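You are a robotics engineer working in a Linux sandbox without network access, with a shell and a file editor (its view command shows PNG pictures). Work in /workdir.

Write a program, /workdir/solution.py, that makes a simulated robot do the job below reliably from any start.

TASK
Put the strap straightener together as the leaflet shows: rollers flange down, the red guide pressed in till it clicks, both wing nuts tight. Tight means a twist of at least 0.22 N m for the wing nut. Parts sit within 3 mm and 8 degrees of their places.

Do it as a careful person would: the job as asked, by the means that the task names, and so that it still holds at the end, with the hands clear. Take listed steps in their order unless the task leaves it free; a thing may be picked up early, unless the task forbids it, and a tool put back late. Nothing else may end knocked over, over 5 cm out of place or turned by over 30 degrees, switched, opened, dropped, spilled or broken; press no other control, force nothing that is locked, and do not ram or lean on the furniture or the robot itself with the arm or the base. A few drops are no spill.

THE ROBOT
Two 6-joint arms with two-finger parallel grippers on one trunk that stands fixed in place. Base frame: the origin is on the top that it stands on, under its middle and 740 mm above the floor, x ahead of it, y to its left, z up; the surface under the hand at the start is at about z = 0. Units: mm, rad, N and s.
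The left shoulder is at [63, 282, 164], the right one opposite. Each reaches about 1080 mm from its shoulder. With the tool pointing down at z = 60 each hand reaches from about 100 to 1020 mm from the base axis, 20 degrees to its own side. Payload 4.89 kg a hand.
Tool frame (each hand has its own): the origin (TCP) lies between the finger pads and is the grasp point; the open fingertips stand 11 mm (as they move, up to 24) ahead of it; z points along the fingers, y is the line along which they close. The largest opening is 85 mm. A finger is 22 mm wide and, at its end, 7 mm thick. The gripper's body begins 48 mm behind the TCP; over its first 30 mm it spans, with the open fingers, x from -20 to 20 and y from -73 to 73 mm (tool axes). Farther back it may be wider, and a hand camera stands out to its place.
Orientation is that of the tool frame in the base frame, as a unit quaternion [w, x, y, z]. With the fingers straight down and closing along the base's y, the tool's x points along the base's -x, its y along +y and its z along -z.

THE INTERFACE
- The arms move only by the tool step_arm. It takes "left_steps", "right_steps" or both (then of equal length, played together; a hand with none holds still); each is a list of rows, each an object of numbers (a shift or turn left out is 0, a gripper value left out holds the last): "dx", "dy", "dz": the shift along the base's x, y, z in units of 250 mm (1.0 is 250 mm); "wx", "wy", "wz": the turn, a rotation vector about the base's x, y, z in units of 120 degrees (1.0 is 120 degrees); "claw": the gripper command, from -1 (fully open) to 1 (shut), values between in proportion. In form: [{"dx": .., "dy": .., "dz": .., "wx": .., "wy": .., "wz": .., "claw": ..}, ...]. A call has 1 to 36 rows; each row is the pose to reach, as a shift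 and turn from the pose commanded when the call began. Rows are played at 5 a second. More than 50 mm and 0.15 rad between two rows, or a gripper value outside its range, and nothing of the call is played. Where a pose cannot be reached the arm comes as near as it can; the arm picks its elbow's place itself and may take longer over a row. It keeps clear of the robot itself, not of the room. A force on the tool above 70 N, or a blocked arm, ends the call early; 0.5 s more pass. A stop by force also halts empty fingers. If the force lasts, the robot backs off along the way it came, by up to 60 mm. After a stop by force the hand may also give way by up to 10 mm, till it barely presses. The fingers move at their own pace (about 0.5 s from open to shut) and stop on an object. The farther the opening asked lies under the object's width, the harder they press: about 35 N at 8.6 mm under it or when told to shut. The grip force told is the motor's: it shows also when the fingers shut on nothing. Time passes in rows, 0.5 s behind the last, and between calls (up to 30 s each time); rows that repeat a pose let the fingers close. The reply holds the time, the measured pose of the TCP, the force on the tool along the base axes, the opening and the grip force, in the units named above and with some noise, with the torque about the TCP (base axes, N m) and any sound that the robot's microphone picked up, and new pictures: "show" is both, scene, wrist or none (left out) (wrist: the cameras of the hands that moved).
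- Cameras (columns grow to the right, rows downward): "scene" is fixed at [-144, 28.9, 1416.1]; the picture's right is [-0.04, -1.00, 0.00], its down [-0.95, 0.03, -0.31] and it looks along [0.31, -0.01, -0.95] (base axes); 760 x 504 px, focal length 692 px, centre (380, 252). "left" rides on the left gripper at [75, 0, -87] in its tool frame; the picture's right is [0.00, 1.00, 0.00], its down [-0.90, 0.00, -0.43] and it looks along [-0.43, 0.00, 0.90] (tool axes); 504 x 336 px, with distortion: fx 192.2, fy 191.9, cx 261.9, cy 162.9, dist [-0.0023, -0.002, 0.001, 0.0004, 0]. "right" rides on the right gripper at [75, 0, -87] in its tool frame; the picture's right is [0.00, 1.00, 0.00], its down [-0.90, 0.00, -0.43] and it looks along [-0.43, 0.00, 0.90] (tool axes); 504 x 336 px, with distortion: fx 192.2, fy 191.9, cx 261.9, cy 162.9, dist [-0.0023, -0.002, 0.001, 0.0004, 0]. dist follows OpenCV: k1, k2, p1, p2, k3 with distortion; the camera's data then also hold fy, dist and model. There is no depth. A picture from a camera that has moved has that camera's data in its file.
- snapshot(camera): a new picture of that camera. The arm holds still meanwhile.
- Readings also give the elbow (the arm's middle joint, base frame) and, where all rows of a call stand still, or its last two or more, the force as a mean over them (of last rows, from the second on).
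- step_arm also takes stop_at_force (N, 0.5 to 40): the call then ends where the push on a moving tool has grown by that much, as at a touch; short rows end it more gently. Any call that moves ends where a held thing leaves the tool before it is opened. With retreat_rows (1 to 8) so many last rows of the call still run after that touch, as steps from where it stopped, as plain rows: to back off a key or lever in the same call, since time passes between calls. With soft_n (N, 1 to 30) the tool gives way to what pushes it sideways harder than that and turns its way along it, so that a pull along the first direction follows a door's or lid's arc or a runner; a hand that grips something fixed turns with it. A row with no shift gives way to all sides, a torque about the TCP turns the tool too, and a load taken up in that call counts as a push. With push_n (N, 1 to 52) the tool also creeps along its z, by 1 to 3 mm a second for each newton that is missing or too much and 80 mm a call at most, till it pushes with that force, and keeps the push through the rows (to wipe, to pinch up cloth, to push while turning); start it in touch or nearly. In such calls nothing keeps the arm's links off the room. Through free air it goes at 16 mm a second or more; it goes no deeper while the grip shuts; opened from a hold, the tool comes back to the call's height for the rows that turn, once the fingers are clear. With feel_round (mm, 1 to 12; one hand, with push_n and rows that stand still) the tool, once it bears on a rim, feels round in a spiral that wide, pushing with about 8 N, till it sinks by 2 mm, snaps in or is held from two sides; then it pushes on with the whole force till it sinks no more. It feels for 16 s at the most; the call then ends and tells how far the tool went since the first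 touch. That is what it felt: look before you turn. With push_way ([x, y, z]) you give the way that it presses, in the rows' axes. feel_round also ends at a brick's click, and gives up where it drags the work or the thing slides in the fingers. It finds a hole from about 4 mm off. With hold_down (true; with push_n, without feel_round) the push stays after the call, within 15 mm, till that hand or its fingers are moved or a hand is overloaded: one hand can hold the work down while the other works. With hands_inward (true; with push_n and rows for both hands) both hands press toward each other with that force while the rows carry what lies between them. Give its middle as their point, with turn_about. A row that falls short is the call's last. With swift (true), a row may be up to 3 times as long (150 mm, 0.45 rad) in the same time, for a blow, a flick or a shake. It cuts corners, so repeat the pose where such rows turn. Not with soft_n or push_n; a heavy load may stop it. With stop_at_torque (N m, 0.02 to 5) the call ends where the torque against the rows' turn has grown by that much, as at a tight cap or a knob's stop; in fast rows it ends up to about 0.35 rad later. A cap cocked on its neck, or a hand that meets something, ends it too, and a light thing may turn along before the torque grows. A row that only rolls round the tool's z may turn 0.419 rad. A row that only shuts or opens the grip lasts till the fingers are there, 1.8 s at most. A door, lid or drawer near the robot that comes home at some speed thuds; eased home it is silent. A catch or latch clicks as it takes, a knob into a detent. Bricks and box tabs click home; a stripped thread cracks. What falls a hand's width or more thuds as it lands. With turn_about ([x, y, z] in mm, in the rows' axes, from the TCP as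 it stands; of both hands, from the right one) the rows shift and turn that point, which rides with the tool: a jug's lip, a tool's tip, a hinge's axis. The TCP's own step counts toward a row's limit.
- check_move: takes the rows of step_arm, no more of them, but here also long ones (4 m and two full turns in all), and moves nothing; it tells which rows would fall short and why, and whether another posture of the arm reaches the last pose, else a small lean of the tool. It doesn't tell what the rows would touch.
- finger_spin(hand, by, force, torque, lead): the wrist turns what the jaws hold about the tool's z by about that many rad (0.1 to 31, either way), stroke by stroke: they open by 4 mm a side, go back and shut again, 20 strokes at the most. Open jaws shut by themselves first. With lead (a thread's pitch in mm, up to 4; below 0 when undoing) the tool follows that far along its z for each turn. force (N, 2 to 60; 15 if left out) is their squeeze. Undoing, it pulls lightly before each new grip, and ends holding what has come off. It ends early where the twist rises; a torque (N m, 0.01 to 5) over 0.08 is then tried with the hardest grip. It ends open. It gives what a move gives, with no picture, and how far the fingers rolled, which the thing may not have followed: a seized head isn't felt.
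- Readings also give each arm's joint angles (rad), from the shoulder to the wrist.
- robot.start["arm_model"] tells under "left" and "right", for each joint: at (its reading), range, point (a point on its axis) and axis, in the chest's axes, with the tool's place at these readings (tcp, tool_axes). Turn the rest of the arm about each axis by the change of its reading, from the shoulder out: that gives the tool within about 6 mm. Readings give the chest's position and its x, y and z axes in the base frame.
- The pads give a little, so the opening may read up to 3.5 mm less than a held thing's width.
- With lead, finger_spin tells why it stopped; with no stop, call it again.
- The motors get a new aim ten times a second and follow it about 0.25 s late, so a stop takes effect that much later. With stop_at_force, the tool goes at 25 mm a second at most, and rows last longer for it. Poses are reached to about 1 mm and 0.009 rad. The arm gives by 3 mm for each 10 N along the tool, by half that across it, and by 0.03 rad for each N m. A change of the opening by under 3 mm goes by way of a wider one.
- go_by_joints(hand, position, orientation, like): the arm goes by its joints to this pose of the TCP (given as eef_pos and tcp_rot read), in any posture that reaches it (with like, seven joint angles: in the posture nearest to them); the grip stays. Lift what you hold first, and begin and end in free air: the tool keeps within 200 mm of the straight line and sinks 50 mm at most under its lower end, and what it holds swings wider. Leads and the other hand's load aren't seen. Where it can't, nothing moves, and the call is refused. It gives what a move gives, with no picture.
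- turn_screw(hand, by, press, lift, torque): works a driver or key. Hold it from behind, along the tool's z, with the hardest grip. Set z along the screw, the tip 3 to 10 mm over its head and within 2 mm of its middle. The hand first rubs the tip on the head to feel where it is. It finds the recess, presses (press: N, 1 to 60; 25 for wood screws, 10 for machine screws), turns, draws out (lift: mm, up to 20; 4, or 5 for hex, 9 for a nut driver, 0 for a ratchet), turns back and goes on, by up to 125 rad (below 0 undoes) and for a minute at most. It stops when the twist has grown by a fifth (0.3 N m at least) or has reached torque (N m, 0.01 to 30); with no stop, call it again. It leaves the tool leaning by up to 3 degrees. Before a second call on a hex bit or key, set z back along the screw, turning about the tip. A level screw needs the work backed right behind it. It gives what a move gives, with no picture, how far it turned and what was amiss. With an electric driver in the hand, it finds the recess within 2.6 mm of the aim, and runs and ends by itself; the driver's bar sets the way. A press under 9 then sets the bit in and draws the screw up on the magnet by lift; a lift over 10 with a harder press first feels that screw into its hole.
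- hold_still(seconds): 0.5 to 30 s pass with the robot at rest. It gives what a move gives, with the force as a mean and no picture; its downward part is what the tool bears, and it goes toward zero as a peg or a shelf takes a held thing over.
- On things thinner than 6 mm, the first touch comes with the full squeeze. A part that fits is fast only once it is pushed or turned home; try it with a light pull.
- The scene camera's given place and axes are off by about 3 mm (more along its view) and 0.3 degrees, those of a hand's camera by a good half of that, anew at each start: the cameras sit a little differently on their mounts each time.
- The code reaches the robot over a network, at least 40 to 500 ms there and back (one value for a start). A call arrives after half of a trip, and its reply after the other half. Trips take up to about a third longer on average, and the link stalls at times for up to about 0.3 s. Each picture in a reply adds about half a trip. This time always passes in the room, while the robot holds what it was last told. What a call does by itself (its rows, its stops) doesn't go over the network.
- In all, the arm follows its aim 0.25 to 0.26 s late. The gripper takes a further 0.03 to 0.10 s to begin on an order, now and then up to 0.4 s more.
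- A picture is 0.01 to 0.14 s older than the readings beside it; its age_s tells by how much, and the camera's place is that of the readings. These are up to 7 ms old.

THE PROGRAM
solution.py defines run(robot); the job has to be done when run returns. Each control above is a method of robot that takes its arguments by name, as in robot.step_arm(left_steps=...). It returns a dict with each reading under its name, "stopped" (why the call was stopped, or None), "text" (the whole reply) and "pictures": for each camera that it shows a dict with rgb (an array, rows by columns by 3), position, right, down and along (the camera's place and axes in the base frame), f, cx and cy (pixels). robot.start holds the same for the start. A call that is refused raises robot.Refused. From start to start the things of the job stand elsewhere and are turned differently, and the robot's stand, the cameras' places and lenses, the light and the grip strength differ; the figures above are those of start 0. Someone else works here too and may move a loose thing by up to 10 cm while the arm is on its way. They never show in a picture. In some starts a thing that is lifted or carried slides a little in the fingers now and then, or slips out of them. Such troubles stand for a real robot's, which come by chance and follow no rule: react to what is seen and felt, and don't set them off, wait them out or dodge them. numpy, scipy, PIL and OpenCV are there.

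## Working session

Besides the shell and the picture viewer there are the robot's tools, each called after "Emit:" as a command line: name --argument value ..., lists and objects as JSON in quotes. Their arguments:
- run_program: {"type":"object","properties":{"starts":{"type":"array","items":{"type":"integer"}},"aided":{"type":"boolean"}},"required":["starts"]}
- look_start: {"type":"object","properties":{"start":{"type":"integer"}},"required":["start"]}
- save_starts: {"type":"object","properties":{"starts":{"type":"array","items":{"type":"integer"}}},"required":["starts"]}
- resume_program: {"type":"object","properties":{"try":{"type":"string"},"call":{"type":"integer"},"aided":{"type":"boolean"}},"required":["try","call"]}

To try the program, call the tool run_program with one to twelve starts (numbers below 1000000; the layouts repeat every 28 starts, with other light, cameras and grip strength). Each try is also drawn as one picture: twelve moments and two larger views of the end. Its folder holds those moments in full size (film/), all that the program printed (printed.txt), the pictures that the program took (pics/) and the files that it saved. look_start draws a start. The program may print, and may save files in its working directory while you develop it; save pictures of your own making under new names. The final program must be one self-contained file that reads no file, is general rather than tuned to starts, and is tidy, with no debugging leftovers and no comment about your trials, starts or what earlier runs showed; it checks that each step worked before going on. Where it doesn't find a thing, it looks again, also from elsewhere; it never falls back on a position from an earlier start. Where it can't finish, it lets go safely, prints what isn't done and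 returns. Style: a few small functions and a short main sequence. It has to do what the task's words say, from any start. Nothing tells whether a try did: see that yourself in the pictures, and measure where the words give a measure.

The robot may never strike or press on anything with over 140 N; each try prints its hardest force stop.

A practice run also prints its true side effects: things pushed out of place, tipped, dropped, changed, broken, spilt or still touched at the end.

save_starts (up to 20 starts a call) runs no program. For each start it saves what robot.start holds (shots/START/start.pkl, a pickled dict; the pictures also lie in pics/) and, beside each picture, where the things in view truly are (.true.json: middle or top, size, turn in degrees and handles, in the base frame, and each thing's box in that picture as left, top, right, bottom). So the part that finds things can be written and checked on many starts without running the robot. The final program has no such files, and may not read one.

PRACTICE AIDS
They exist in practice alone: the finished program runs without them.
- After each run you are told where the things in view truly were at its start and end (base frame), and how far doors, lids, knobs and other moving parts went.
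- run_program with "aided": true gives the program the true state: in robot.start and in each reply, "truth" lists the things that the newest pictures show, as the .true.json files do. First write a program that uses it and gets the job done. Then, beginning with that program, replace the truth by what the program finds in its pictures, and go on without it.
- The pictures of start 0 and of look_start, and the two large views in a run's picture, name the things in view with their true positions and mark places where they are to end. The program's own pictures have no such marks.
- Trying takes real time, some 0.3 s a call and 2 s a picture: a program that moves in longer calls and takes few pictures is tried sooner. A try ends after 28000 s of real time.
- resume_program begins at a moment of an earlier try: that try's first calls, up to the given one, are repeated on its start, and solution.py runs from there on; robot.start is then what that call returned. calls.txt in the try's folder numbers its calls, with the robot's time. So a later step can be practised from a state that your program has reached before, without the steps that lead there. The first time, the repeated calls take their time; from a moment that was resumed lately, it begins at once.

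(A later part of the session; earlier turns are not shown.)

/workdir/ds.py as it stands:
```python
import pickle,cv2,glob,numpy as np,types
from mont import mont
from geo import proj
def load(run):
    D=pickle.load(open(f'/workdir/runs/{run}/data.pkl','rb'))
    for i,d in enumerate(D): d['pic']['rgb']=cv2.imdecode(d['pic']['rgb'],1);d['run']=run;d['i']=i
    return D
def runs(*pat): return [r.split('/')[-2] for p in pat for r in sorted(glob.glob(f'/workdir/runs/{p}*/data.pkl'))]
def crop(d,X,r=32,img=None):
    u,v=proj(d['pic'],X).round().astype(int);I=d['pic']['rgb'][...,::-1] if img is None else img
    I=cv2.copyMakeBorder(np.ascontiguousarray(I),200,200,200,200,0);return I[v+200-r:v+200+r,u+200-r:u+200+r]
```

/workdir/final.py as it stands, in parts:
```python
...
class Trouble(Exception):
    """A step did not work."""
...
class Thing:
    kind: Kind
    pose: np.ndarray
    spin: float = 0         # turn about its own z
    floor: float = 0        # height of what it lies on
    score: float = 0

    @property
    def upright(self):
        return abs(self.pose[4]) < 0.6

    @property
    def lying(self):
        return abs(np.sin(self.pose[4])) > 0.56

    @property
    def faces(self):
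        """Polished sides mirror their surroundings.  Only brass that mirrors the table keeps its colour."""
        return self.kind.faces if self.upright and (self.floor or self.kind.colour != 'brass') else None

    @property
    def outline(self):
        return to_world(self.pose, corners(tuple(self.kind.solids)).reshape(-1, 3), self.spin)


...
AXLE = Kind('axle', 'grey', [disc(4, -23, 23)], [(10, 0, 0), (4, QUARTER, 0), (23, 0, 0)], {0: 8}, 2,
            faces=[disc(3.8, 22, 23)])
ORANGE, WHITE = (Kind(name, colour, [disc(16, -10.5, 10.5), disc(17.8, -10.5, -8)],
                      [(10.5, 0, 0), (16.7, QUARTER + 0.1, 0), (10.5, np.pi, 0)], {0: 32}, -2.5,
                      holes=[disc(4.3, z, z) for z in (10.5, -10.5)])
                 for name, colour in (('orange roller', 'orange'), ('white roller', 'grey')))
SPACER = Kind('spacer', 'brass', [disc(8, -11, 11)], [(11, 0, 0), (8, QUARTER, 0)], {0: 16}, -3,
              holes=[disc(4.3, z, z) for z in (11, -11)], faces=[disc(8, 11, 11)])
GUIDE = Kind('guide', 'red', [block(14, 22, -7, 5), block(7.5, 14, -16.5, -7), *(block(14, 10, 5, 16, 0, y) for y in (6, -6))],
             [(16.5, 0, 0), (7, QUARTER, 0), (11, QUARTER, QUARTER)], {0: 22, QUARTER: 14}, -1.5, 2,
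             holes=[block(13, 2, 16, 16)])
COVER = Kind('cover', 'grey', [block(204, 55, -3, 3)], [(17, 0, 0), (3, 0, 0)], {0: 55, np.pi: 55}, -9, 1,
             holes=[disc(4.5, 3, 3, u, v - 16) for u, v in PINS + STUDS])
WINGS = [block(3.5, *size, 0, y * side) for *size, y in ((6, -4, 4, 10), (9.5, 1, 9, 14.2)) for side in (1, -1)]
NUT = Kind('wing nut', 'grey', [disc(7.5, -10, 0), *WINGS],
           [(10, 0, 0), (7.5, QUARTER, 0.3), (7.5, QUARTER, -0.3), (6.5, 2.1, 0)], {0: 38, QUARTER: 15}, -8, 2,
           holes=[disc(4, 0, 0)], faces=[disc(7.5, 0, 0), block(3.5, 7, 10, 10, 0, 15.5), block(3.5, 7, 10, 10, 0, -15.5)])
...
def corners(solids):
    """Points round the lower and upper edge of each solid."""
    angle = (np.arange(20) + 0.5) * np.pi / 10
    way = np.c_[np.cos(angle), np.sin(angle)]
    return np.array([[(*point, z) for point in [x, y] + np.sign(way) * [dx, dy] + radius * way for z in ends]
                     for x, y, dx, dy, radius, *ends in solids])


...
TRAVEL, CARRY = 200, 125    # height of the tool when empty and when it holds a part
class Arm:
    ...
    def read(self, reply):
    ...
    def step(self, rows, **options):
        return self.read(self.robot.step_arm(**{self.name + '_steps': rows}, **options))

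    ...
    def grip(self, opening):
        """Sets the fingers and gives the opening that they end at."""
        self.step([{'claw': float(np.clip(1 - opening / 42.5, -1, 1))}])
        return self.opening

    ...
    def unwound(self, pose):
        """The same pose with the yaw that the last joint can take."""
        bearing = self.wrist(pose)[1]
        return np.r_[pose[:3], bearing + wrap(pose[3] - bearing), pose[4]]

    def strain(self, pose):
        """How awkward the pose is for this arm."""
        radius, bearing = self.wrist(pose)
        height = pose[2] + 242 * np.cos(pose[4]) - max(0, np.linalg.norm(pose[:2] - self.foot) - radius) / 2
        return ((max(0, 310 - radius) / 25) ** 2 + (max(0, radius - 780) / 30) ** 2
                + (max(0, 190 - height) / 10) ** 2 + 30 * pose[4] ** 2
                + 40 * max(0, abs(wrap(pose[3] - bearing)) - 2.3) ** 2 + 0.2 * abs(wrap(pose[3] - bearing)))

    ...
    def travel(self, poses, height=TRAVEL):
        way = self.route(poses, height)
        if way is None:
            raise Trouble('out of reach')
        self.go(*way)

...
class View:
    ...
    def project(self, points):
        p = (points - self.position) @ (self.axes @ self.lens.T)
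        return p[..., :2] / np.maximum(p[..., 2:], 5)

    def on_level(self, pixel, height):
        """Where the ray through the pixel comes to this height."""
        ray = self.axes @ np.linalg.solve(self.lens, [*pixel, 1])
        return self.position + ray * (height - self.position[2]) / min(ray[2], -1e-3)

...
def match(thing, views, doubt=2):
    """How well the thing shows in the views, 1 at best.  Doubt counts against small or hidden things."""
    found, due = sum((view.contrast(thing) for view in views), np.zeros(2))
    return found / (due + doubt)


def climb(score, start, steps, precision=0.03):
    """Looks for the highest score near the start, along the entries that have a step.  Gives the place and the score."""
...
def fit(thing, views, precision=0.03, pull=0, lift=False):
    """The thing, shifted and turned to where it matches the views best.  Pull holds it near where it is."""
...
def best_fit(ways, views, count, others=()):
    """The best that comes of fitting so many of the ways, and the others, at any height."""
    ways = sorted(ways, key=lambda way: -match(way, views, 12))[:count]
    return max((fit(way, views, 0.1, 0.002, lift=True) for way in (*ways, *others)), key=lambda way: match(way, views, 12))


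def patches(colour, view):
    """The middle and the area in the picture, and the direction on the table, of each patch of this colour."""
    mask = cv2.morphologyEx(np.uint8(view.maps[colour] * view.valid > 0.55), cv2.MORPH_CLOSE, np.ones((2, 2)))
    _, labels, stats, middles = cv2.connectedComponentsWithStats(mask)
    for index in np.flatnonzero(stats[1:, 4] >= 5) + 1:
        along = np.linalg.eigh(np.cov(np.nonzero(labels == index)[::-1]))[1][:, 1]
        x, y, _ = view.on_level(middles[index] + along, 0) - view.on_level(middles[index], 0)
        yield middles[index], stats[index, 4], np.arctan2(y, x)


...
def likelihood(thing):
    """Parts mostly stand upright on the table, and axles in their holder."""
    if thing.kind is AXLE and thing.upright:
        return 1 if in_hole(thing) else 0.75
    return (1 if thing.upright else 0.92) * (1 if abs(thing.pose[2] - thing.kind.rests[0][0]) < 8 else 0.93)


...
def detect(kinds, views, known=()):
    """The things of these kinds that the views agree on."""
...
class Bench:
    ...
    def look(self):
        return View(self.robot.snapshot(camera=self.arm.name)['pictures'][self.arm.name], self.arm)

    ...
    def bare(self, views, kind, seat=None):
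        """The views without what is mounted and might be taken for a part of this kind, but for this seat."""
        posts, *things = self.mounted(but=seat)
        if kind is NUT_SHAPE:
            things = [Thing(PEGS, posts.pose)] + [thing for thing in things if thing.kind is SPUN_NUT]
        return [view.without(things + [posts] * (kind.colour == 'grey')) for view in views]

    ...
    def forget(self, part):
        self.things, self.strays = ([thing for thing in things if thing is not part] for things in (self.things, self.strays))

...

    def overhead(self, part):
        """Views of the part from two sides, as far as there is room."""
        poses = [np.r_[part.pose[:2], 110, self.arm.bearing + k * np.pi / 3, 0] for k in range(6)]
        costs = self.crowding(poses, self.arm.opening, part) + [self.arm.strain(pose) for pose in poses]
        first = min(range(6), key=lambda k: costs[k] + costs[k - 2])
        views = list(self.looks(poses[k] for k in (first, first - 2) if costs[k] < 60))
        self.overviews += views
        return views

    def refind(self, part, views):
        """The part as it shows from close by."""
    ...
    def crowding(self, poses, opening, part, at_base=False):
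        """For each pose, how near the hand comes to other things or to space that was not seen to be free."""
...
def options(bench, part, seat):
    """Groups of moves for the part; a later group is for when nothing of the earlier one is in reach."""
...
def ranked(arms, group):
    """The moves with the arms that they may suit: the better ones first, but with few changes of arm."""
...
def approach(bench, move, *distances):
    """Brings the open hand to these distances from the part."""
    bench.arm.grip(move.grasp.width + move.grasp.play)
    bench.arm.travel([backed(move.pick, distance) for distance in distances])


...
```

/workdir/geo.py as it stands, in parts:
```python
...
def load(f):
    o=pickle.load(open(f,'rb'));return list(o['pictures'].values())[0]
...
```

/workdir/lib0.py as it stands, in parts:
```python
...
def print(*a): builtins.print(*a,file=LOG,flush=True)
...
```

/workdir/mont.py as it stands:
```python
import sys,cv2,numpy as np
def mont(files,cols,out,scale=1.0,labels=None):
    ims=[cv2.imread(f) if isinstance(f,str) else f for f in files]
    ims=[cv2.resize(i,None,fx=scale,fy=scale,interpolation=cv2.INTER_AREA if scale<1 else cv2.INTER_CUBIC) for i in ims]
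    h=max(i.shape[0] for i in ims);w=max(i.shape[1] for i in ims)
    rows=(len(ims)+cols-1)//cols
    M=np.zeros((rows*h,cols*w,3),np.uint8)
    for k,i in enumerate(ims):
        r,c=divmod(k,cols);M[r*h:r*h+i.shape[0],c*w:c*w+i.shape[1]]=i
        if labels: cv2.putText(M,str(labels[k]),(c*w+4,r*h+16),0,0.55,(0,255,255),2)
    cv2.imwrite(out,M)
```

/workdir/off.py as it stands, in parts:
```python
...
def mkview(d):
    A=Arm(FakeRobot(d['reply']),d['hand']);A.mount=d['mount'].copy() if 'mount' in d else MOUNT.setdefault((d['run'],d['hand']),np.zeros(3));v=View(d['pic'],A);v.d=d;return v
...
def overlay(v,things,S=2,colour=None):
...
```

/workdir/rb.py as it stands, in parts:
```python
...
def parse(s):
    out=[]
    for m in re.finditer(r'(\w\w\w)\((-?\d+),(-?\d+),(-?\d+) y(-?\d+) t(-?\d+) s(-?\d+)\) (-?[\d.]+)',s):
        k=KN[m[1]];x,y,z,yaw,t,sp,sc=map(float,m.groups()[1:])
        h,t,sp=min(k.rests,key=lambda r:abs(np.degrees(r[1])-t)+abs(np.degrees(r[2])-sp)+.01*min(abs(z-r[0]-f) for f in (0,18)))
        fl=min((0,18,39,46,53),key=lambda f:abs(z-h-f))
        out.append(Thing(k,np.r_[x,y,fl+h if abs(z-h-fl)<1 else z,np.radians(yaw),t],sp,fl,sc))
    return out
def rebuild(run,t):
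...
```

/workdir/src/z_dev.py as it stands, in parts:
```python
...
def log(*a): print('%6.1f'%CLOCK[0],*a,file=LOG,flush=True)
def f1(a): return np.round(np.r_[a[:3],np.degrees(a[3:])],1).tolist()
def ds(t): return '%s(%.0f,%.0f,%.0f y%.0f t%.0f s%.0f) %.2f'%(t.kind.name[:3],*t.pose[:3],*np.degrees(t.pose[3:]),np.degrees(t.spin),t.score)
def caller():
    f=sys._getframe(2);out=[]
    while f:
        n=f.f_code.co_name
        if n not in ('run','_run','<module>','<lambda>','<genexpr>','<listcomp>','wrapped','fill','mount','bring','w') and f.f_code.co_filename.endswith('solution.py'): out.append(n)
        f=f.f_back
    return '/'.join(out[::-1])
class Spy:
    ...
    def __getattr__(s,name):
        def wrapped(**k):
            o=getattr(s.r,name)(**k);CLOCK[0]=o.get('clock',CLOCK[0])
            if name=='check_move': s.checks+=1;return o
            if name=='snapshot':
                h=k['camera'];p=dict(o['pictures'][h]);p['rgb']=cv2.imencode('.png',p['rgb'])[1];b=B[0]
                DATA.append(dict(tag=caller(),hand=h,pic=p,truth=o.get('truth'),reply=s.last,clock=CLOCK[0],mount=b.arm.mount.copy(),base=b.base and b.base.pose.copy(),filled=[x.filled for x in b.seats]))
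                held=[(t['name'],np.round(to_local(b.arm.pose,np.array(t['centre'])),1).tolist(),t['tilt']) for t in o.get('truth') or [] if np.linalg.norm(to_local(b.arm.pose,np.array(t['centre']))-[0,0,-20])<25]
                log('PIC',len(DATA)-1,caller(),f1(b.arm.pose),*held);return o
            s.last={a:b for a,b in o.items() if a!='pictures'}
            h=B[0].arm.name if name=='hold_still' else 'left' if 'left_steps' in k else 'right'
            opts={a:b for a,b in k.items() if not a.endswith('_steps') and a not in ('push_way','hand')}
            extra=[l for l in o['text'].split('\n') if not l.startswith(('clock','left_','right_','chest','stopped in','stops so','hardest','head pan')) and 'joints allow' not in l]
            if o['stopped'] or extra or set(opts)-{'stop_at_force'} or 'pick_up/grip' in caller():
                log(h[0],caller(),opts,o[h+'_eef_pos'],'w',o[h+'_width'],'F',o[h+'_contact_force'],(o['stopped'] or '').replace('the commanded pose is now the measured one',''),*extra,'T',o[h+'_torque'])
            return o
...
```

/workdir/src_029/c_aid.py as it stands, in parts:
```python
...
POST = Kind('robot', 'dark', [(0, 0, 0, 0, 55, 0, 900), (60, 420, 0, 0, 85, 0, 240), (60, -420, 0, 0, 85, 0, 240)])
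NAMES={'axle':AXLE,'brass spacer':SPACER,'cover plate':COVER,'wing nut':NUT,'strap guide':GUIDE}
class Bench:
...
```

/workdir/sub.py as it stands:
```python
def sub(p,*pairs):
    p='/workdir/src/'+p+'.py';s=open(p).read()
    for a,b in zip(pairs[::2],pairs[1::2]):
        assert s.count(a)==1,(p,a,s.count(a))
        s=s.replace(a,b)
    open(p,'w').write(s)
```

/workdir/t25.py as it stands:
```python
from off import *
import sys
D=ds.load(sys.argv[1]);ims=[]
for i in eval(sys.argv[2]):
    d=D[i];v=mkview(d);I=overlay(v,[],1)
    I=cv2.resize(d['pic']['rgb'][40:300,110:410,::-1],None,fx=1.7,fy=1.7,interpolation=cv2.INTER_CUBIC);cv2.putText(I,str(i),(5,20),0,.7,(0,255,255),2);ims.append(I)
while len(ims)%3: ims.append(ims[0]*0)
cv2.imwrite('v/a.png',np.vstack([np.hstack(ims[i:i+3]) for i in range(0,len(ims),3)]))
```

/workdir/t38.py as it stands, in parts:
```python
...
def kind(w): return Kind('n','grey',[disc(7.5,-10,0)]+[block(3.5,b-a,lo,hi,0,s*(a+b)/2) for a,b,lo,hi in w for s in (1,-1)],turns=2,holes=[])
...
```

```bash
cd /workdir; cat > t44.py <<'E'
from rb import *
b,D,L=rebuild('030_start37',1041.9)
p=parse([l for l in L if 'PLAN' in l][-1])[0];b.things=[t for t in b.things if np.linalg.norm(t.pose[:2]-p.pose[:2])>10]+[p]
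b.handled=[p]
for z in (110,150):
  poses=[np.r_[p.pose[:2],z,b.arm.bearing+k*np.pi/3,0] for k in range(6)]
  print(b.crowding(poses,6,p).round(),np.round([b.arm.strain(q) for q in poses]),np.degrees(b.arm.bearing))
E
python3 t44.py; grep -c "no grasp" runs/030_start37/log.txt; python3 t25.py 030_start37 "[105,106,107,108,109,110]"; grep -h "left the tool" runs/0[12]*/log.txt runs/030*/log.txt | grep TROUBLE | sed 's/; the comm.*//' | awk '{print $3,$7}' | sed 's/.*\///' | wc -l
```

```text
[ 320. 1032.  556. 2837. 1008.  525.] [0. 0. 2. 9. 0. 0.] -59.87408959117102
[  75. 1045.  563.  597. 1035.  536.] [0. 0. 2. 9. 0. 0.] -59.87408959117102
11
15
```

View /workdir/runs/030_start37/film.png

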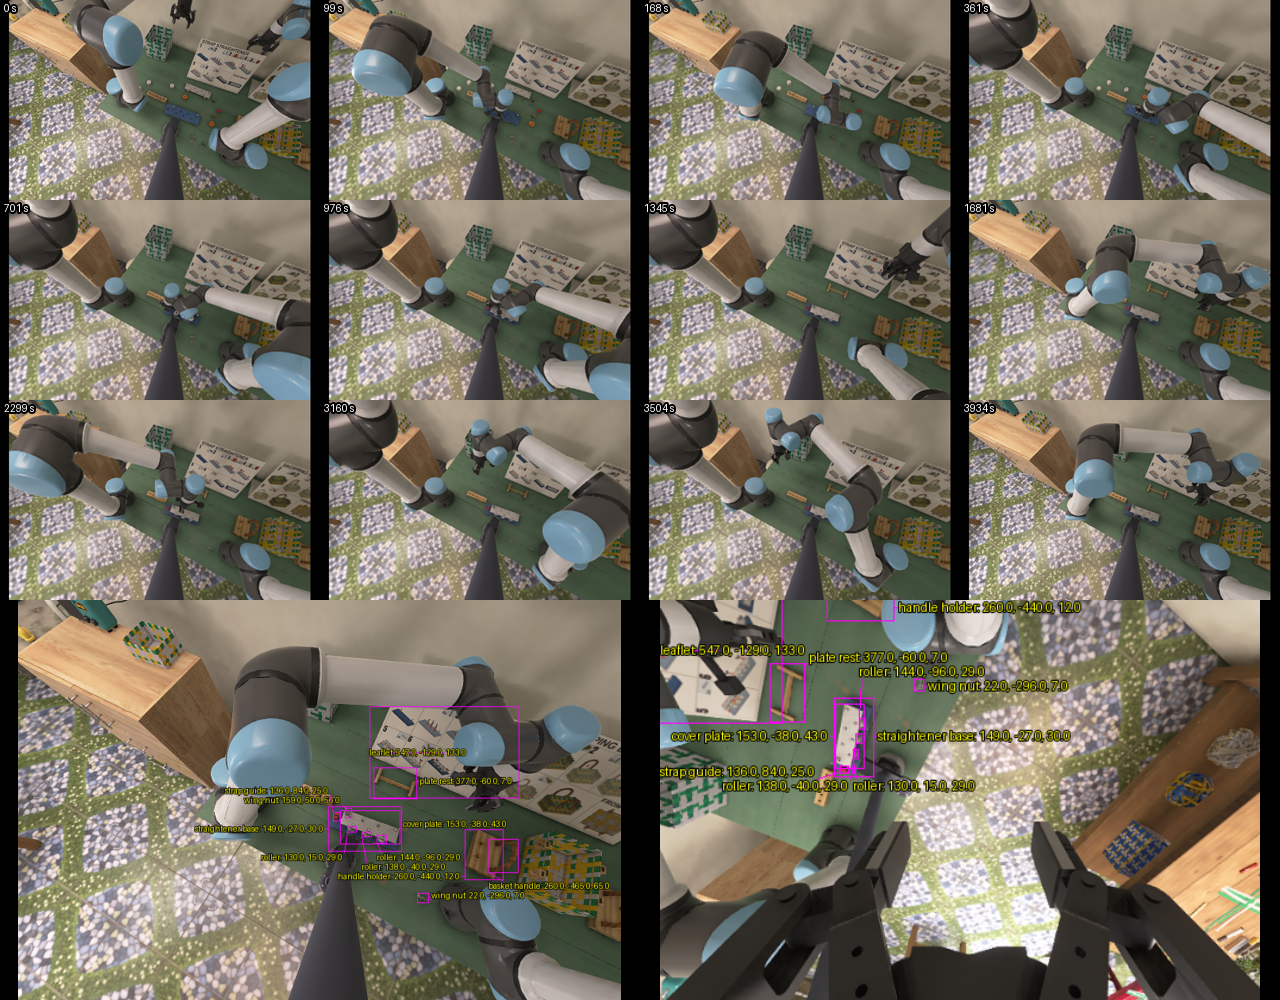

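```bash
cd /workdir; cat > t45.py <<'E'
from off import *
import sys
def fit5(thing,views,pull=0.002,w=0.1):
    reach = np.abs(corners(tuple(thing.kind.solids))).max()
    steps = np.array([3, 3, 4, 3 / reach,4/reach])
    def score(pose):
        change = (pose - thing.pose) * [1, 1, 1, reach,reach]
        return match(replace(thing, pose=pose), views) - pull * np.linalg.norm(change) - 0.003 * abs(change[2])
    pose,best=climb(score,thing.pose,steps,.1)
    return replace(thing,pose=pose,score=best)
def f(t): return '%s %s %.2f'%(t.kind.name[:3],np.round(np.r_[t.pose[:3],np.degrees(t.pose[3:])],1).tolist(),t.score)
import glob
for r in ds.runs('027','028','029','030'):
    D=ds.load(r)
    for i in range(len(D)-1):
        if 'overhead' in D[i]['tag'] and 'overhead' in D[i+1]['tag'] and D[i+1]['clock']-D[i]['clock']<12:
            V=[mkview(D[i]),mkview(D[i+1])];c=np.array(D[i]['reply'][D[i]['hand']+'_eef_pos'])
            T=[x for x in (D[i]['truth'] or [])+(D[i+1]['truth'] or []) if np.linalg.norm(np.array(x['centre'][:2])-c[:2])<16]
            if not T: continue
            x=T[0];ks={'axle':[AXLE],'roller':[ORANGE,WHITE],'brass spacer':[SPACER],'wing nut':[NUT],'strap guide':[GUIDE],'cover plate':[COVER]}.get(x['name'])
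            if not ks: continue
            F=[t for t in detect(ks,V) if np.linalg.norm(t.pose[:2]-c[:2])<20]
            print(r,i,x['name'],np.round(x['centre']).tolist(),x['tilt'],'|',*([f(F[0]),'->',f(fit5(F[0],V))] if F else ['none']),flush=True)
E
timeout 550 python3 t45.py | cut -c1-190
```

```text
029_start12 145 wing nut [311.0, -204.0, 7.0] 121 | win [310.3, -203.5, 6.5, 103.8, 120.3] 0.56 -> win [310.6, -203.2, 5.4, 103.0, 119.1] 0.56
029_start12 160 wing nut [361.0, -96.0, 14.0] 180 | win [358.7, -94.0, 28.0, 23.0, 0.0] 0.38 -> win [360.6, -94.9, 23.6, 12.6, 13.9] 0.50
029_start12 248 wing nut [352.0, -144.0, 7.0] 121 | win [353.5, -144.3, 6.5, 136.3, 120.3] 0.55 -> win [353.3, -144.3, 6.7, 136.7, 121.5] 0.55
029_start12 256 wing nut [289.0, -224.0, 7.0] 121 | win [289.8, -223.1, 6.5, 119.9, 120.3] 0.58 -> win [289.6, -222.9, 6.0, 119.9, 121.2] 0.58
029_start14 44 axle [264.0, 327.0, 4.0] 90 | axl [263.9, 327.7, 4.0, -60.4, 90.0] 0.57 -> axl [264.0, 327.8, 3.1, -60.9, 90.3] 0.57
029_start14 156 axle [320.0, 295.0, 23.0] 0 | axl [317.9, 294.1, 23.0, -148.7, 0.0] 0.58 -> axl [317.8, 293.9, 22.5, -150.7, 1.1] 0.58
029_start14 268 wing nut [345.0, 133.0, 7.0] 121 | win [344.9, 133.9, 6.5, 213.1, 120.3] 0.56 -> win [344.8, 134.1, 6.9, 212.7, 122.0] 0.56
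029_start14 282 wing nut [291.0, 235.0, 7.0] 121 | win [289.9, 235.8, 6.5, 240.0, 120.3] 0.57 -> win [289.9, 235.7, 6.2, 240.0, 121.5] 0.57
029_start16 71 axle [321.0, 290.0, 4.0] 90 | axl [322.4, 289.5, 4.0, -119.8, 90.0] 0.59 -> axl [322.4, 289.3, 4.0, -120.0, 94.7] 0.59
029_start16 92 axle [320.0, 255.0, 4.0] 90 | axl [321.5, 254.1, 4.0, 72.1, 90.0] 0.55 -> axl [321.5, 253.3, 3.1, 72.3, 91.8] 0.55
029_start16 240 axle [319.0, 141.0, 23.0] 0 | axl [319.9, 141.5, 23.0, 141.1, 0.0] 0.61 -> axl [320.3, 141.2, 21.8, 141.0, -0.4] 0.64
029_start16 330 axle [320.0, 142.0, 23.0] 0 | axl [320.9, 142.2, 23.0, -1.6, 0.0] 0.62 -> axl [320.7, 142.1, 22.1, -0.4, -1.3] 0.64
029_start16 370 axle [323.0, 229.0, 4.0] 90 | axl [323.4, 228.0, 4.0, -120.6, 90.0] 0.58 -> axl [323.6, 227.8, 3.9, -119.4, 84.9] 0.59
029_start19 34 axle [327.0, 121.0, 4.0] 90 | axl [326.6, 122.4, 4.0, -29.7, 90.0] 0.54 -> axl [326.9, 122.6, 3.3, -30.3, 90.0] 0.54
029_start19 42 axle [380.0, -98.0, 4.0] 90 | axl [381.3, -96.7, 4.0, 30.2, 90.0] 0.62 -> axl [381.5, -96.7, 4.0, 30.2, 87.5] 0.62
029_start19 226 axle [321.0, -249.0, 23.0] 180 | axl [321.1, -248.3, 23.0, -169.0, 0.0] 0.61 -> axl [321.3, -248.2, 22.1, -170.4, 0.3] 0.63
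029_start19 333 wing nut [346.0, 116.0, 8.0] 90 | win [347.5, 115.2, 7.5, 250.2, 90.0] 0.62 -> win [347.4, 115.3, 8.2, 250.4, 90.9] 0.63
029_start19 341 wing nut [345.0, 232.0, 8.0] 90 | win [345.5, 231.8, 7.5, 272.2, 90.0] 0.59 -> win [345.9, 232.1, 7.6, 272.2, 92.6] 0.60
029_start19 353 wing nut [321.0, -128.0, 7.0] 121 | win [321.6, -128.4, 6.5, 31.3, 120.3] 0.64 -> win [321.4, -128.6, 5.7, 32.4, 115.9] 0.64
029_start21 77 axle [289.0, 324.0, 4.0] 90 | axl [290.0, 324.0, 4.0, -59.9, 90.0] 0.57 -> axl [290.1, 323.8, 4.0, -59.9, 87.5] 0.57
029_start21 117 axle [289.0, -243.0, 23.0] 180 | axl [289.4, -243.7, 23.0, -151.5, 0.0] 0.62 -> axl [289.4, -243.7, 22.1, -150.9, 0.6] 0.63
029_start22 55 axle [351.0, 276.0, 4.0] 90 | axl [352.4, 275.6, 4.0, -90.3, 90.0] 0.57 -> axl [352.7, 276.0, 4.0, -90.1, 95.1] 0.58
029_start22 138 axle [289.0, 246.0, 23.0] 0 | axl [288.9, 244.3, 23.0, -17.3, 0.0] 0.54 -> axl [289.0, 244.4, 21.8, -13.8, -1.0] 0.54
029_start22 207 wing nut [303.0, 107.0, 10.0] 78 | win [304.2, 107.4, 7.5, 50.1, 90.0] 0.57 -> win [304.4, 107.3, 9.2, 48.8, 89.2] 0.58
029_start22 228 wing nut [303.0, 107.0, 10.0] 78 | win [304.0, 106.5, 7.5, 55.8, 90.0] 0.46 -> win [303.3, 106.6, 12.0, 54.1, 76.3] 0.55
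029_start22 260 wing nut [352.0, -83.0, 7.0] 121 | win [351.9, -83.9, 6.5, 54.5, 120.3] 0.61 -> win [351.7, -83.8, 6.5, 54.4, 120.1] 0.61
029_start22 274 wing nut [352.0, -83.0, 7.0] 121 | win [351.7, -83.7, 6.5, 54.7, 120.3] 0.62 -> win [351.7, -83.8, 6.6, 54.7, 117.5] 0.62
029_start22 292 wing nut [303.0, 107.0, 10.0] 79 | win [304.1, 107.6, 7.5, 48.0, 90.0] 0.50 -> win [303.3, 106.7, 11.5, 53.2, 80.4] 0.57
029_start22 314 wing nut [303.0, 107.0, 10.0] 79 | win [303.2, 106.4, 7.5, 413.3, 90.0] 0.51 -> win [303.1, 106.2, 10.9, 415.6, 73.0] 0.59
030_start28 46 axle [317.0, -70.0, 14.0] 120 | axl [316.9, -66.3, 4.0, -19.1, 90.0] 0.42 -> axl [316.6, -66.2, 4.1, -20.0, 91.1] 0.42
030_start28 54 axle [317.0, -70.0, 14.0] 120 | axl [315.9, -66.5, 4.0, -18.9, 90.0] 0.46 -> axl [315.7, -66.6, 4.4, -19.1, 89.8] 0.46
030_start28 114 axle [317.0, -70.0, 14.0] 120 | axl [317.0, -65.7, 4.0, -21.6, 90.0] 0.37 -> axl [316.9, -65.8, 4.1, -21.5, 90.1] 0.37
030_start28 122 axle [315.0, 190.0, 4.0] 90 | axl [316.5, 190.4, 4.0, -58.6, 90.0] 0.55 -> axl [316.4, 190.4, 3.8, -58.4, 92.0] 0.55
030_start28 130 axle [290.0, 180.0, 23.0] 180 | axl [290.4, 180.4, 23.0, 36.0, 0.0] 0.56 -> axl [290.6, 179.7, 21.9, 40.4, -2.0] 0.58
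```

```bash
cd /workdir; python3 - <<'E'
from sub import sub
sub('c_see','''def patches(colour, view):''','''def propped(part, views):
    """The part as it leans on something, if the views show that better than a plain rest."""
    ways = [replace(part, pose=np.r_[view.on_level(view.project(part.pose[:3]), height), part.pose[3], tilt], leans=True)
            for view in views for height in part.pose[2] + np.arange(-12, 13, 4)
            for tilt in part.pose[4] + np.arange(-2, 3) / 4]
    best = best_fit(ways, views, 4)
    return best if best.score > match(part, views) + 0.07 else part


def patches(colour, view):''')
sub('a_head','''    score: float = 0

''','''    score: float = 0
    leans: bool = False     # against something, in none of its rests

''')
s=open('t45.py').read().replace("f(fit5(F[0],V))","f(P:=propped(F[0],V)),'LEANS'*P.leans");open('t45.py','w').write(s)
E
./mk z_dev; grep -n "import" off.py | head -4;  timeout 550 python3 t45.py | grep -E "LEANS|start28|start22" | cut -c1-190
```

```text
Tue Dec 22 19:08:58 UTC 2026
1:import ds,types,time,numpy as np,cv2
2:from mont import mont
3:import glob
029_start12 160 wing nut [361.0, -96.0, 14.0] 180 | win [358.7, -94.0, 28.0, 23.0, 0.0] 0.38 -> win [360.4, -94.7, 23.1, 12.5, 14.3] 0.52 LEANS
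029_start22 55 axle [351.0, 276.0, 4.0] 90 | axl [352.4, 275.6, 4.0, -90.3, 90.0] 0.57 -> axl [352.4, 275.6, 4.0, -90.3, 90.0] 0.57 
029_start22 138 axle [289.0, 246.0, 23.0] 0 | axl [288.9, 244.3, 23.0, -17.3, 0.0] 0.54 -> axl [288.9, 244.3, 23.0, -17.3, 0.0] 0.54 
029_start22 207 wing nut [303.0, 107.0, 10.0] 78 | win [304.2, 107.4, 7.5, 50.1, 90.0] 0.57 -> win [304.2, 107.4, 7.5, 50.1, 90.0] 0.57 
029_start22 228 wing nut [303.0, 107.0, 10.0] 78 | win [304.0, 106.5, 7.5, 55.8, 90.0] 0.46 -> win [303.2, 106.5, 11.9, 53.8, 75.7] 0.57 LEANS
029_start22 260 wing nut [352.0, -83.0, 7.0] 121 | win [351.9, -83.9, 6.5, 54.5, 120.3] 0.61 -> win [351.9, -83.9, 6.5, 54.5, 120.3] 0.61 
029_start22 274 wing nut [352.0, -83.0, 7.0] 121 | win [351.7, -83.7, 6.5, 54.7, 120.3] 0.62 -> win [351.7, -83.7, 6.5, 54.7, 120.3] 0.62 
029_start22 292 wing nut [303.0, 107.0, 10.0] 79 | win [304.1, 107.6, 7.5, 48.0, 90.0] 0.50 -> win [303.0, 106.4, 11.8, 53.4, 75.7] 0.59 LEANS
029_start22 314 wing nut [303.0, 107.0, 10.0] 79 | win [303.2, 106.4, 7.5, 413.3, 90.0] 0.51 -> win [303.2, 106.4, 7.5, 413.3, 90.0] 0.51 
030_start28 46 axle [317.0, -70.0, 14.0] 120 | axl [316.9, -66.3, 4.0, -19.1, 90.0] 0.42 -> axl [316.9, -66.3, 4.0, -19.1, 90.0] 0.42 
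030_start28 54 axle [317.0, -70.0, 14.0] 120 | axl [315.9, -66.5, 4.0, -18.9, 90.0] 0.46 -> axl [315.9, -66.5, 4.0, -18.9, 90.0] 0.46 
030_start28 114 axle [317.0, -70.0, 14.0] 120 | axl [317.0, -65.7, 4.0, -21.6, 90.0] 0.37 -> axl [317.0, -65.7, 4.0, -21.6, 90.0] 0.37 
030_start28 122 axle [315.0, 190.0, 4.0] 90 | axl [316.5, 190.4, 4.0, -58.6, 90.0] 0.55 -> axl [316.5, 190.4, 4.0, -58.6, 90.0] 0.55 
030_start28 130 axle [290.0, 180.0, 23.0] 180 | axl [290.4, 180.4, 23.0, 36.0, 0.0] 0.56 -> axl [290.4, 180.4, 23.0, 36.0, 0.0] 0.56 
```

```bash
cd /workdir; sed -n 1,40p off.py | cut -c1-200; cat > t46.py <<'E'
from off import *
D=ds.load('030_start28');V=[mkview(D[i]) for i in (46,47,54,55)]
x=[x for x in D[46]['truth'] if x['name']=='axle' and x['tilt']>20][0];print(x)
best=max(((match(t,V[:2]),t) for yaw in np.radians(np.arange(-40,10,4)) for tl in (60,120) for t in [Thing(AXLE,np.r_[x['centre'],yaw,np.radians(tl)])]),key=lambda a:a[0]);print(best[0],best[1].pose)
t=fit(best[1],V[:2],lift=True);print(t.pose,t.score)
ims=[]
for i,v in zip((46,47,54,55),V):
    I=overlay(v,[t],1);p=v.project(t.pose[:3]).astype(int)
    raw=cv2.undistort(D[i]['pic']['rgb'],v.lens,np.array(D[i]['pic']['dist']))[...,::-1]
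    c=lambda I:cv2.resize(np.ascontiguousarray(I[p[1]-40:p[1]+40,p[0]-40:p[0]+40]),None,fx=4,fy=4,interpolation=cv2.INTER_CUBIC)
    ims.append(np.vstack([c(raw),c(np.uint8(np.dstack([v.maps['grey']]*3)*255))]))
cv2.imwrite('v/a.png',np.hstack(ims))
E
python3 t46.py
```

```text
import ds,types,time,numpy as np,cv2
from mont import mont
import glob
for f in ('a_head','b_arm','c_see','c_bench','d_job'): exec(compile(open(f'/workdir/src/{f}.py').read(),f,'exec'))
MOUNT={}
class FakeRobot:
    def __init__(s,reply): s.start=dict(reply,arm_model={'left':{'point':[[60,420,0]]},'right':{'point':[[60,-420,0]]}})
def mkview(d):
    A=Arm(FakeRobot(d['reply']),d['hand']);A.mount=d['mount'].copy() if 'mount' in d else MOUNT.setdefault((d['run'],d['hand']),np.zeros(3));v=View(d['pic'],A);v.d=d;return v
def truth(d,name): return [t for t in d['truth'] if t['name']==name]
def true_base(d):
    t=truth(d,'straightener base')
    if not t: return None
    p=np.r_[t[0]['centre'][:2],0,np.radians(t[0]['yaw']),0];p[:3]=to_world(p,[12.5,-13.5,0]);return p
def overlay(v,things,S=2,colour=None):
    I=v.d['pic']['rgb'][...,::-1].copy() if colour is None else np.uint8(np.dstack([v.maps[colour]*255]*3))
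    I[v.valid==0]=I[v.valid==0]//2+np.uint8([60,0,60]);I=cv2.resize(I,None,fx=S,fy=S,interpolation=cv2.INTER_CUBIC)
    for t in things:
        k=t.kind;up=abs(t.pose[4])<.5
        for sh in v.project(to_world(t.pose,corners((*(up and k.faces or k.solids),*(k.holes if up else ()))),t.spin)):
            cv2.polylines(I,[cv2.convexHull(np.int32(np.clip((sh+.5)*S-.5,-5000,5000)*8))],True,(0,255,255),1,cv2.LINE_AA,3)
    return I
{'name': 'axle', 'centre': [317.0, -70.0, 14.0], 'size': [8.0, 8.0, 46.0], 'yaw': -104.0, 'tilt': 120, 'foot_top_z': [-1.0, 30.0]}
0.6311414266196964 [ 3.17000000e+02 -7.00000000e+01  1.40000000e+01 -1.39626340e-01
  1.04719755e+00]
[ 3.18648594e+02 -7.02525459e+01  1.34179793e+01 -1.22177372e-01
  1.04719755e+00] 0.6533604887652785
```

View /workdir/v/a.png

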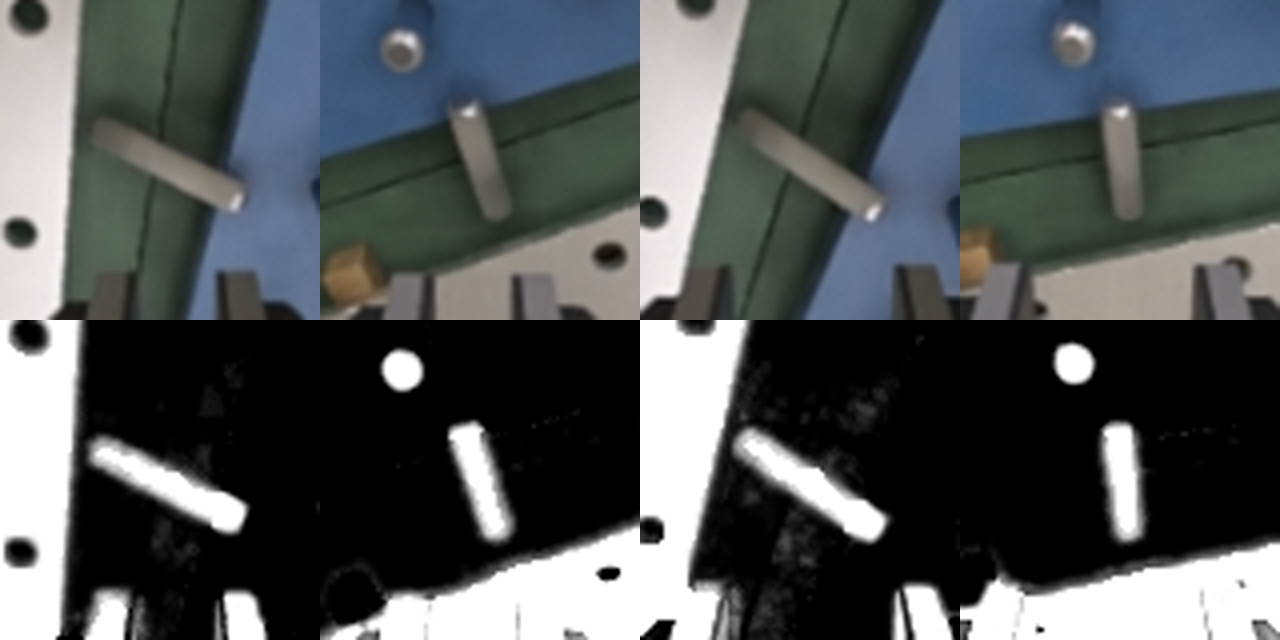

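```bash
cd /workdir; python3 - <<'E'
from sub import sub
sub('c_see','''    ways = [replace(part, pose=np.r_[view.on_level(view.project(part.pose[:3]), height), part.pose[3], tilt], leans=True)
            for view in views for height in part.pose[2] + np.arange(-12, 13, 4)
            for tilt in part.pose[4] + np.arange(-2, 3) / 4]
    best = best_fit(ways, views, 4)
''','''    ways = [replace(part, pose=part.pose + [0, 0, -8 if part.floor else 8, 0, k / 4], leans=True) for k in range(-2, 3)]
    best = best_fit([], views, 0, ways)
''')
E
timeout 550 python3 t45.py | grep -E "LEANS|start28|start22" | cut -c1-190
```

```text
029_start12 160 wing nut [361.0, -96.0, 14.0] 180 | win [358.7, -94.0, 28.0, 23.0, 0.0] 0.38 -> win [360.6, -94.5, 22.4, 13.5, 14.3] 0.51 LEANS
029_start22 55 axle [351.0, 276.0, 4.0] 90 | axl [352.4, 275.6, 4.0, -90.3, 90.0] 0.57 -> axl [352.4, 275.6, 4.0, -90.3, 90.0] 0.57 
029_start22 138 axle [289.0, 246.0, 23.0] 0 | axl [288.9, 244.3, 23.0, -17.3, 0.0] 0.54 -> axl [288.9, 244.3, 23.0, -17.3, 0.0] 0.54 
029_start22 207 wing nut [303.0, 107.0, 10.0] 78 | win [304.2, 107.4, 7.5, 50.1, 90.0] 0.57 -> win [304.2, 107.4, 7.5, 50.1, 90.0] 0.57 
029_start22 228 wing nut [303.0, 107.0, 10.0] 78 | win [304.0, 106.5, 7.5, 55.8, 90.0] 0.46 -> win [303.1, 106.7, 12.9, 54.9, 75.7] 0.55 LEANS
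029_start22 260 wing nut [352.0, -83.0, 7.0] 121 | win [351.9, -83.9, 6.5, 54.5, 120.3] 0.61 -> win [351.9, -83.9, 6.5, 54.5, 120.3] 0.61 
029_start22 274 wing nut [352.0, -83.0, 7.0] 121 | win [351.7, -83.7, 6.5, 54.7, 120.3] 0.62 -> win [351.7, -83.7, 6.5, 54.7, 120.3] 0.62 
029_start22 292 wing nut [303.0, 107.0, 10.0] 79 | win [304.1, 107.6, 7.5, 48.0, 90.0] 0.50 -> win [304.1, 107.6, 7.5, 48.0, 90.0] 0.50 
029_start22 314 wing nut [303.0, 107.0, 10.0] 79 | win [303.2, 106.4, 7.5, 413.3, 90.0] 0.51 -> win [303.2, 106.4, 7.5, 413.3, 90.0] 0.51 
030_start28 46 axle [317.0, -70.0, 14.0] 120 | axl [316.9, -66.3, 4.0, -19.1, 90.0] 0.42 -> axl [318.6, -70.1, 12.0, -8.0, 61.4] 0.62 LEANS
030_start28 54 axle [317.0, -70.0, 14.0] 120 | axl [315.9, -66.5, 4.0, -18.9, 90.0] 0.46 -> axl [317.7, -69.9, 12.1, -8.5, 61.4] 0.62 LEANS
030_start28 114 axle [317.0, -70.0, 14.0] 120 | axl [317.0, -65.7, 4.0, -21.6, 90.0] 0.37 -> axl [319.7, -70.1, 12.1, -8.1, 61.4] 0.62 LEANS
030_start28 122 axle [315.0, 190.0, 4.0] 90 | axl [316.5, 190.4, 4.0, -58.6, 90.0] 0.55 -> axl [316.5, 190.4, 4.0, -58.6, 90.0] 0.55 
030_start28 130 axle [290.0, 180.0, 23.0] 180 | axl [290.4, 180.4, 23.0, 36.0, 0.0] 0.56 -> axl [290.4, 180.4, 23.0, 36.0, 0.0] 0.56 
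```

```bash
cd /workdir; grep -n -A7 "def propped" src/c_see.py; grep -n "leans" src/*.py | cut -c1-160; grep -n -A14 "^def choose" src/d_job.py; grep -n -A22 "def overhead" src/c_bench.py
```

```text
157:def propped(part, views):
158-    """The part as it leans on something, if the views show that better than a plain rest."""
159-    ways = [replace(part, pose=part.pose + [0, 0, -8 if part.floor else 8, 0, k / 4], leans=True) for k in range(-2, 3)]
160-    best = best_fit([], views, 0, ways)
161-    return best if best.score > match(part, views) + 0.07 else part
162-
163-
164-def patches(colour, view):
src/a_head.py:58:    leans: bool = False     # against something, in none of its rests
src/c_see.py:158:    """The part as it leans on something, if the views show that better than a plain rest."""
src/c_see.py:159:    ways = [replace(part, pose=part.pose + [0, 0, -8 if part.floor else 8, 0, k / 4], leans=True) for k in range(-2, 3)]
172:def choose(bench, seat):
173-    """The part to move next: one that lies on the base, or else one for the seat, seen from close by."""
174-    if bench.strays and len(bench.failures(bench.strays[0])) < 8:
175-        return bench.strays[0]
176-    part = bench.find(seat.kind)
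177-    move = plan(bench, part, seat)
178-    with bench.trying(part, move.pick):
179-        if likelihood(part) < 1:    # one picture would not tell how it lies
180-            return bench.refind(part, bench.overhead(part))
181-        approach(bench, move, 70)
182-        return bench.refind(part, [bench.look()])
183-
184-
185-def pick_up(bench, move):
186-    """Takes a last look at the part and grips it."""
225:    def overhead(self, part):
226-        """Views of the part from two sides, as far as there is room."""
227-        poses = [np.r_[part.pose[:2], 110, self.arm.bearing + k * np.pi / 3, 0] for k in range(6)]
228-        costs = self.crowding(poses, self.arm.opening, part) + [self.arm.strain(pose) for pose in poses]
229-        first = min(range(6), key=lambda k: costs[k] + costs[k - 2])
230-        views = list(self.looks(poses[k] for k in (first, first - 2) if costs[k] < 60))
231-        self.overviews += views
232-        return views
233-
234-    def refind(self, part, views):
235-        """The part as it shows from close by."""
236-        before = set(self.things)
237-        self.update(views, [part.kind])
238-        near = [t for t in self.things if t not in before and np.linalg.norm(t.pose[:2] - part.pose[:2]) < 14]
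239-        if not near:
240-            self.forget(part)
241-            raise Trouble('the part is not where it was seen')
242-        return near[0]
243-
244-    def seen(self, points, colour='table'):
245-        return np.any([view.at(points, view.plain[colour]) for view in self.overviews], axis=0)
246-
247-    def crowding(self, poses, opening, part, at_base=False):
```

```bash
cd /workdir; python3 - <<'E'
from sub import sub
sub('c_bench','''        if not near:
            self.forget(part)
            raise Trouble('the part is not where it was seen')
        return near[0]
''','''        self.forget(near[0] if near else part)
        if not near:
            raise Trouble('the part is not where it was seen')
        self.things.append(propped(near[0], self.bare(views, part.kind)) if len(views) > 1 else near[0])
        return self.things[-1]
''')
sub('d_job','''        if likelihood(part) < 1:    # one picture would not tell how it lies
            return bench.refind(part, bench.overhead(part))
        approach(bench, move, 70)
        return bench.refind(part, [bench.look()])
''','''        views = bench.overhead(part) if likelihood(part) < 1 else []    # one picture would not tell how it lies
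        if len(views) < 2:
            approach(bench, move, 70)
            views.append(bench.look())
        return bench.refind(part, views)
''','''    if part in bench.strays:
        settled''','''    if part.leans:
        return [aside]
    if part in bench.strays:
        settled''')
E
cat > src/t_drop.py <<'E'

_deliver=deliver;_rng=[]
def deliver(bench,move):
    if not _rng:
        rng=np.random.default_rng(int(abs(bench.robot.start['left_eef_pos'][0]*1000+bench.base.pose[0]*977)))
        _rng.extend([rng,[int(k) for k in (rng.integers(5),*rng.choice(np.arange(5,10),1),rng.integers(10,12),rng.choice([12,13,13]),rng.integers(14,16))]]);log('GROUP',_rng[1])
    rng,group=_rng;arm=bench.arm;k=bench.seats.index(move.seat) if move.seat else None
    if k in group:
        group.remove(k);mode=rng.random();start=arm.pose.copy()
        goal=arm.unwound(np.r_[move.place[:2],CARRY,move.place[3:]])
        if mode<.65:
            a=rng.uniform(0,2*np.pi);way=np.r_[np.cos(a),np.sin(a),0,0,0]*rng.uniform(4,16)
            arm.travel([np.r_[start[:2],CARRY,start[3],np.clip(start[4]+rng.normal(0,.15),-.5,.5)]],CARRY);start=arm.pose.copy()
        else:
            arm.travel([start+(goal-start)*rng.uniform(.2,.75)],CARRY);start=arm.pose.copy();way=np.r_[(goal-start)[:2]/np.linalg.norm((goal-start)[:2]),0,0,0]*rng.uniform(10,25)
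        rows=arm.rows([start+way*j for j in (.5,1.5,2.5,3,3)])
        for row in rows: row['claw']=float(1-(arm.opening+6)/42.5)
        arm.step(rows);arm.grip(0)
        raise Trouble('DROPPED %s %d at %s %s'%(move.seat.kind.name,k,f1(start),'lift' if mode<.65 else 'way'))
    _deliver(bench,move)
E
sed -i "s/def ds(t): return '%s(%.0f,%.0f,%.0f y%.0f t%.0f s%.0f) %.2f'%(t.kind.name\[:3\],\*t.pose\[:3\],\*np.degrees(t.pose\[3:\]),np.degrees(t.spin),t.score)/&+' LEANS'*t.leans/; s/'mount','bring','w')/'mount','bring','w','assemble','deliver')/" src/z_dev.py; grep -n "def ds" src/z_dev.py; ./mk z_dev t_drop
cat > t47.py <<'E'
from rb import *
# refind + plan options on the leaning axle
b,D,L=rebuild('030_start28',405.3)
p=parse([l for l in L if 'PLAN' in l][-2])[0];b.things=[t for t in b.things if np.linalg.norm(t.pose[:2]-p.pose[:2])>10]+[p];b.handled=[p]
V=[mkview(D[i]) for i in (46,47)];b.overviews+=V
q=b.refind(p,V);print(q.pose,q.score,q.leans,q in b.things,p in b.things)
seat=[s for s in b.seats if not s.filled][0]
for g in options(b,q,seat):
    r=ranked(b.arms,g);print('group',len(r))
    for a,m in r[:4]: print('  ',a.name,bool(m.seat),f1(np.array(m.pick)),f1(np.array(m.place)),'w%.0f c%.0f'%(m.grasp.width,m.cost))
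D=ds.load('030_start28')
for i in (48,56,116): print(fit(q,b.bare([mkview(D[i])],AXLE),pull=.01).score)
E
python3 t47.py
```

```text
6:def ds(t): return '%s(%.0f,%.0f,%.0f y%.0f t%.0f s%.0f) %.2f'%(t.kind.name[:3],*t.pose[:3],*np.degrees(t.pose[3:]),np.degrees(t.spin),t.score)+' LEANS'*t.leans
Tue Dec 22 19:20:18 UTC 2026
[ 3.18855662e+02 -7.03090636e+01  1.34288414e+01 -1.27769657e-01
  1.07079633e+00] 0.6248344176621331 True True True
group 479
   right False [319, -70, 32, -7, 0] [350, 210, 33, 300, 0] w8 c122
   right False [319, -70, 32, 173, 0] [350, 210, 33, 480, 0] w8 c122
   right False [319, -70, 32, 173, 0] [350, 210, 33, 450, 0] w8 c122
   right False [319, -70, 32, 173, 0] [320, 270, 33, 420, 0] w8 c122
0.5641001032340601
0.5183297697882044
0.6370921404327277
```

```bash
cd /workdir; python3 - <<'E'
from sub import sub
sub('c_bench','''        self.forget(near[0] if near else part)
''','''        self.forget(part, *near[:1])
''','''    def forget(self, part):
        self.things, self.strays = ([thing for thing in things if thing is not part] for things in (self.things, self.strays))
''','''    def forget(self, *parts):
        self.things, self.strays = ([thing for thing in things if thing not in parts] for things in (self.things, self.strays))
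''')
E
./mk z_dev t_drop; python3 t47.py | head -4
```

```text
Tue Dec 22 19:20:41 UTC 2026
[ 3.18855662e+02 -7.03090636e+01  1.34288414e+01 -1.27769657e-01
  1.07079633e+00] 0.6248344176621331 True True False
group 569
   right False [319, -70, 32, -7, 0] [350, 210, 33, 300, 0] w8 c108
```

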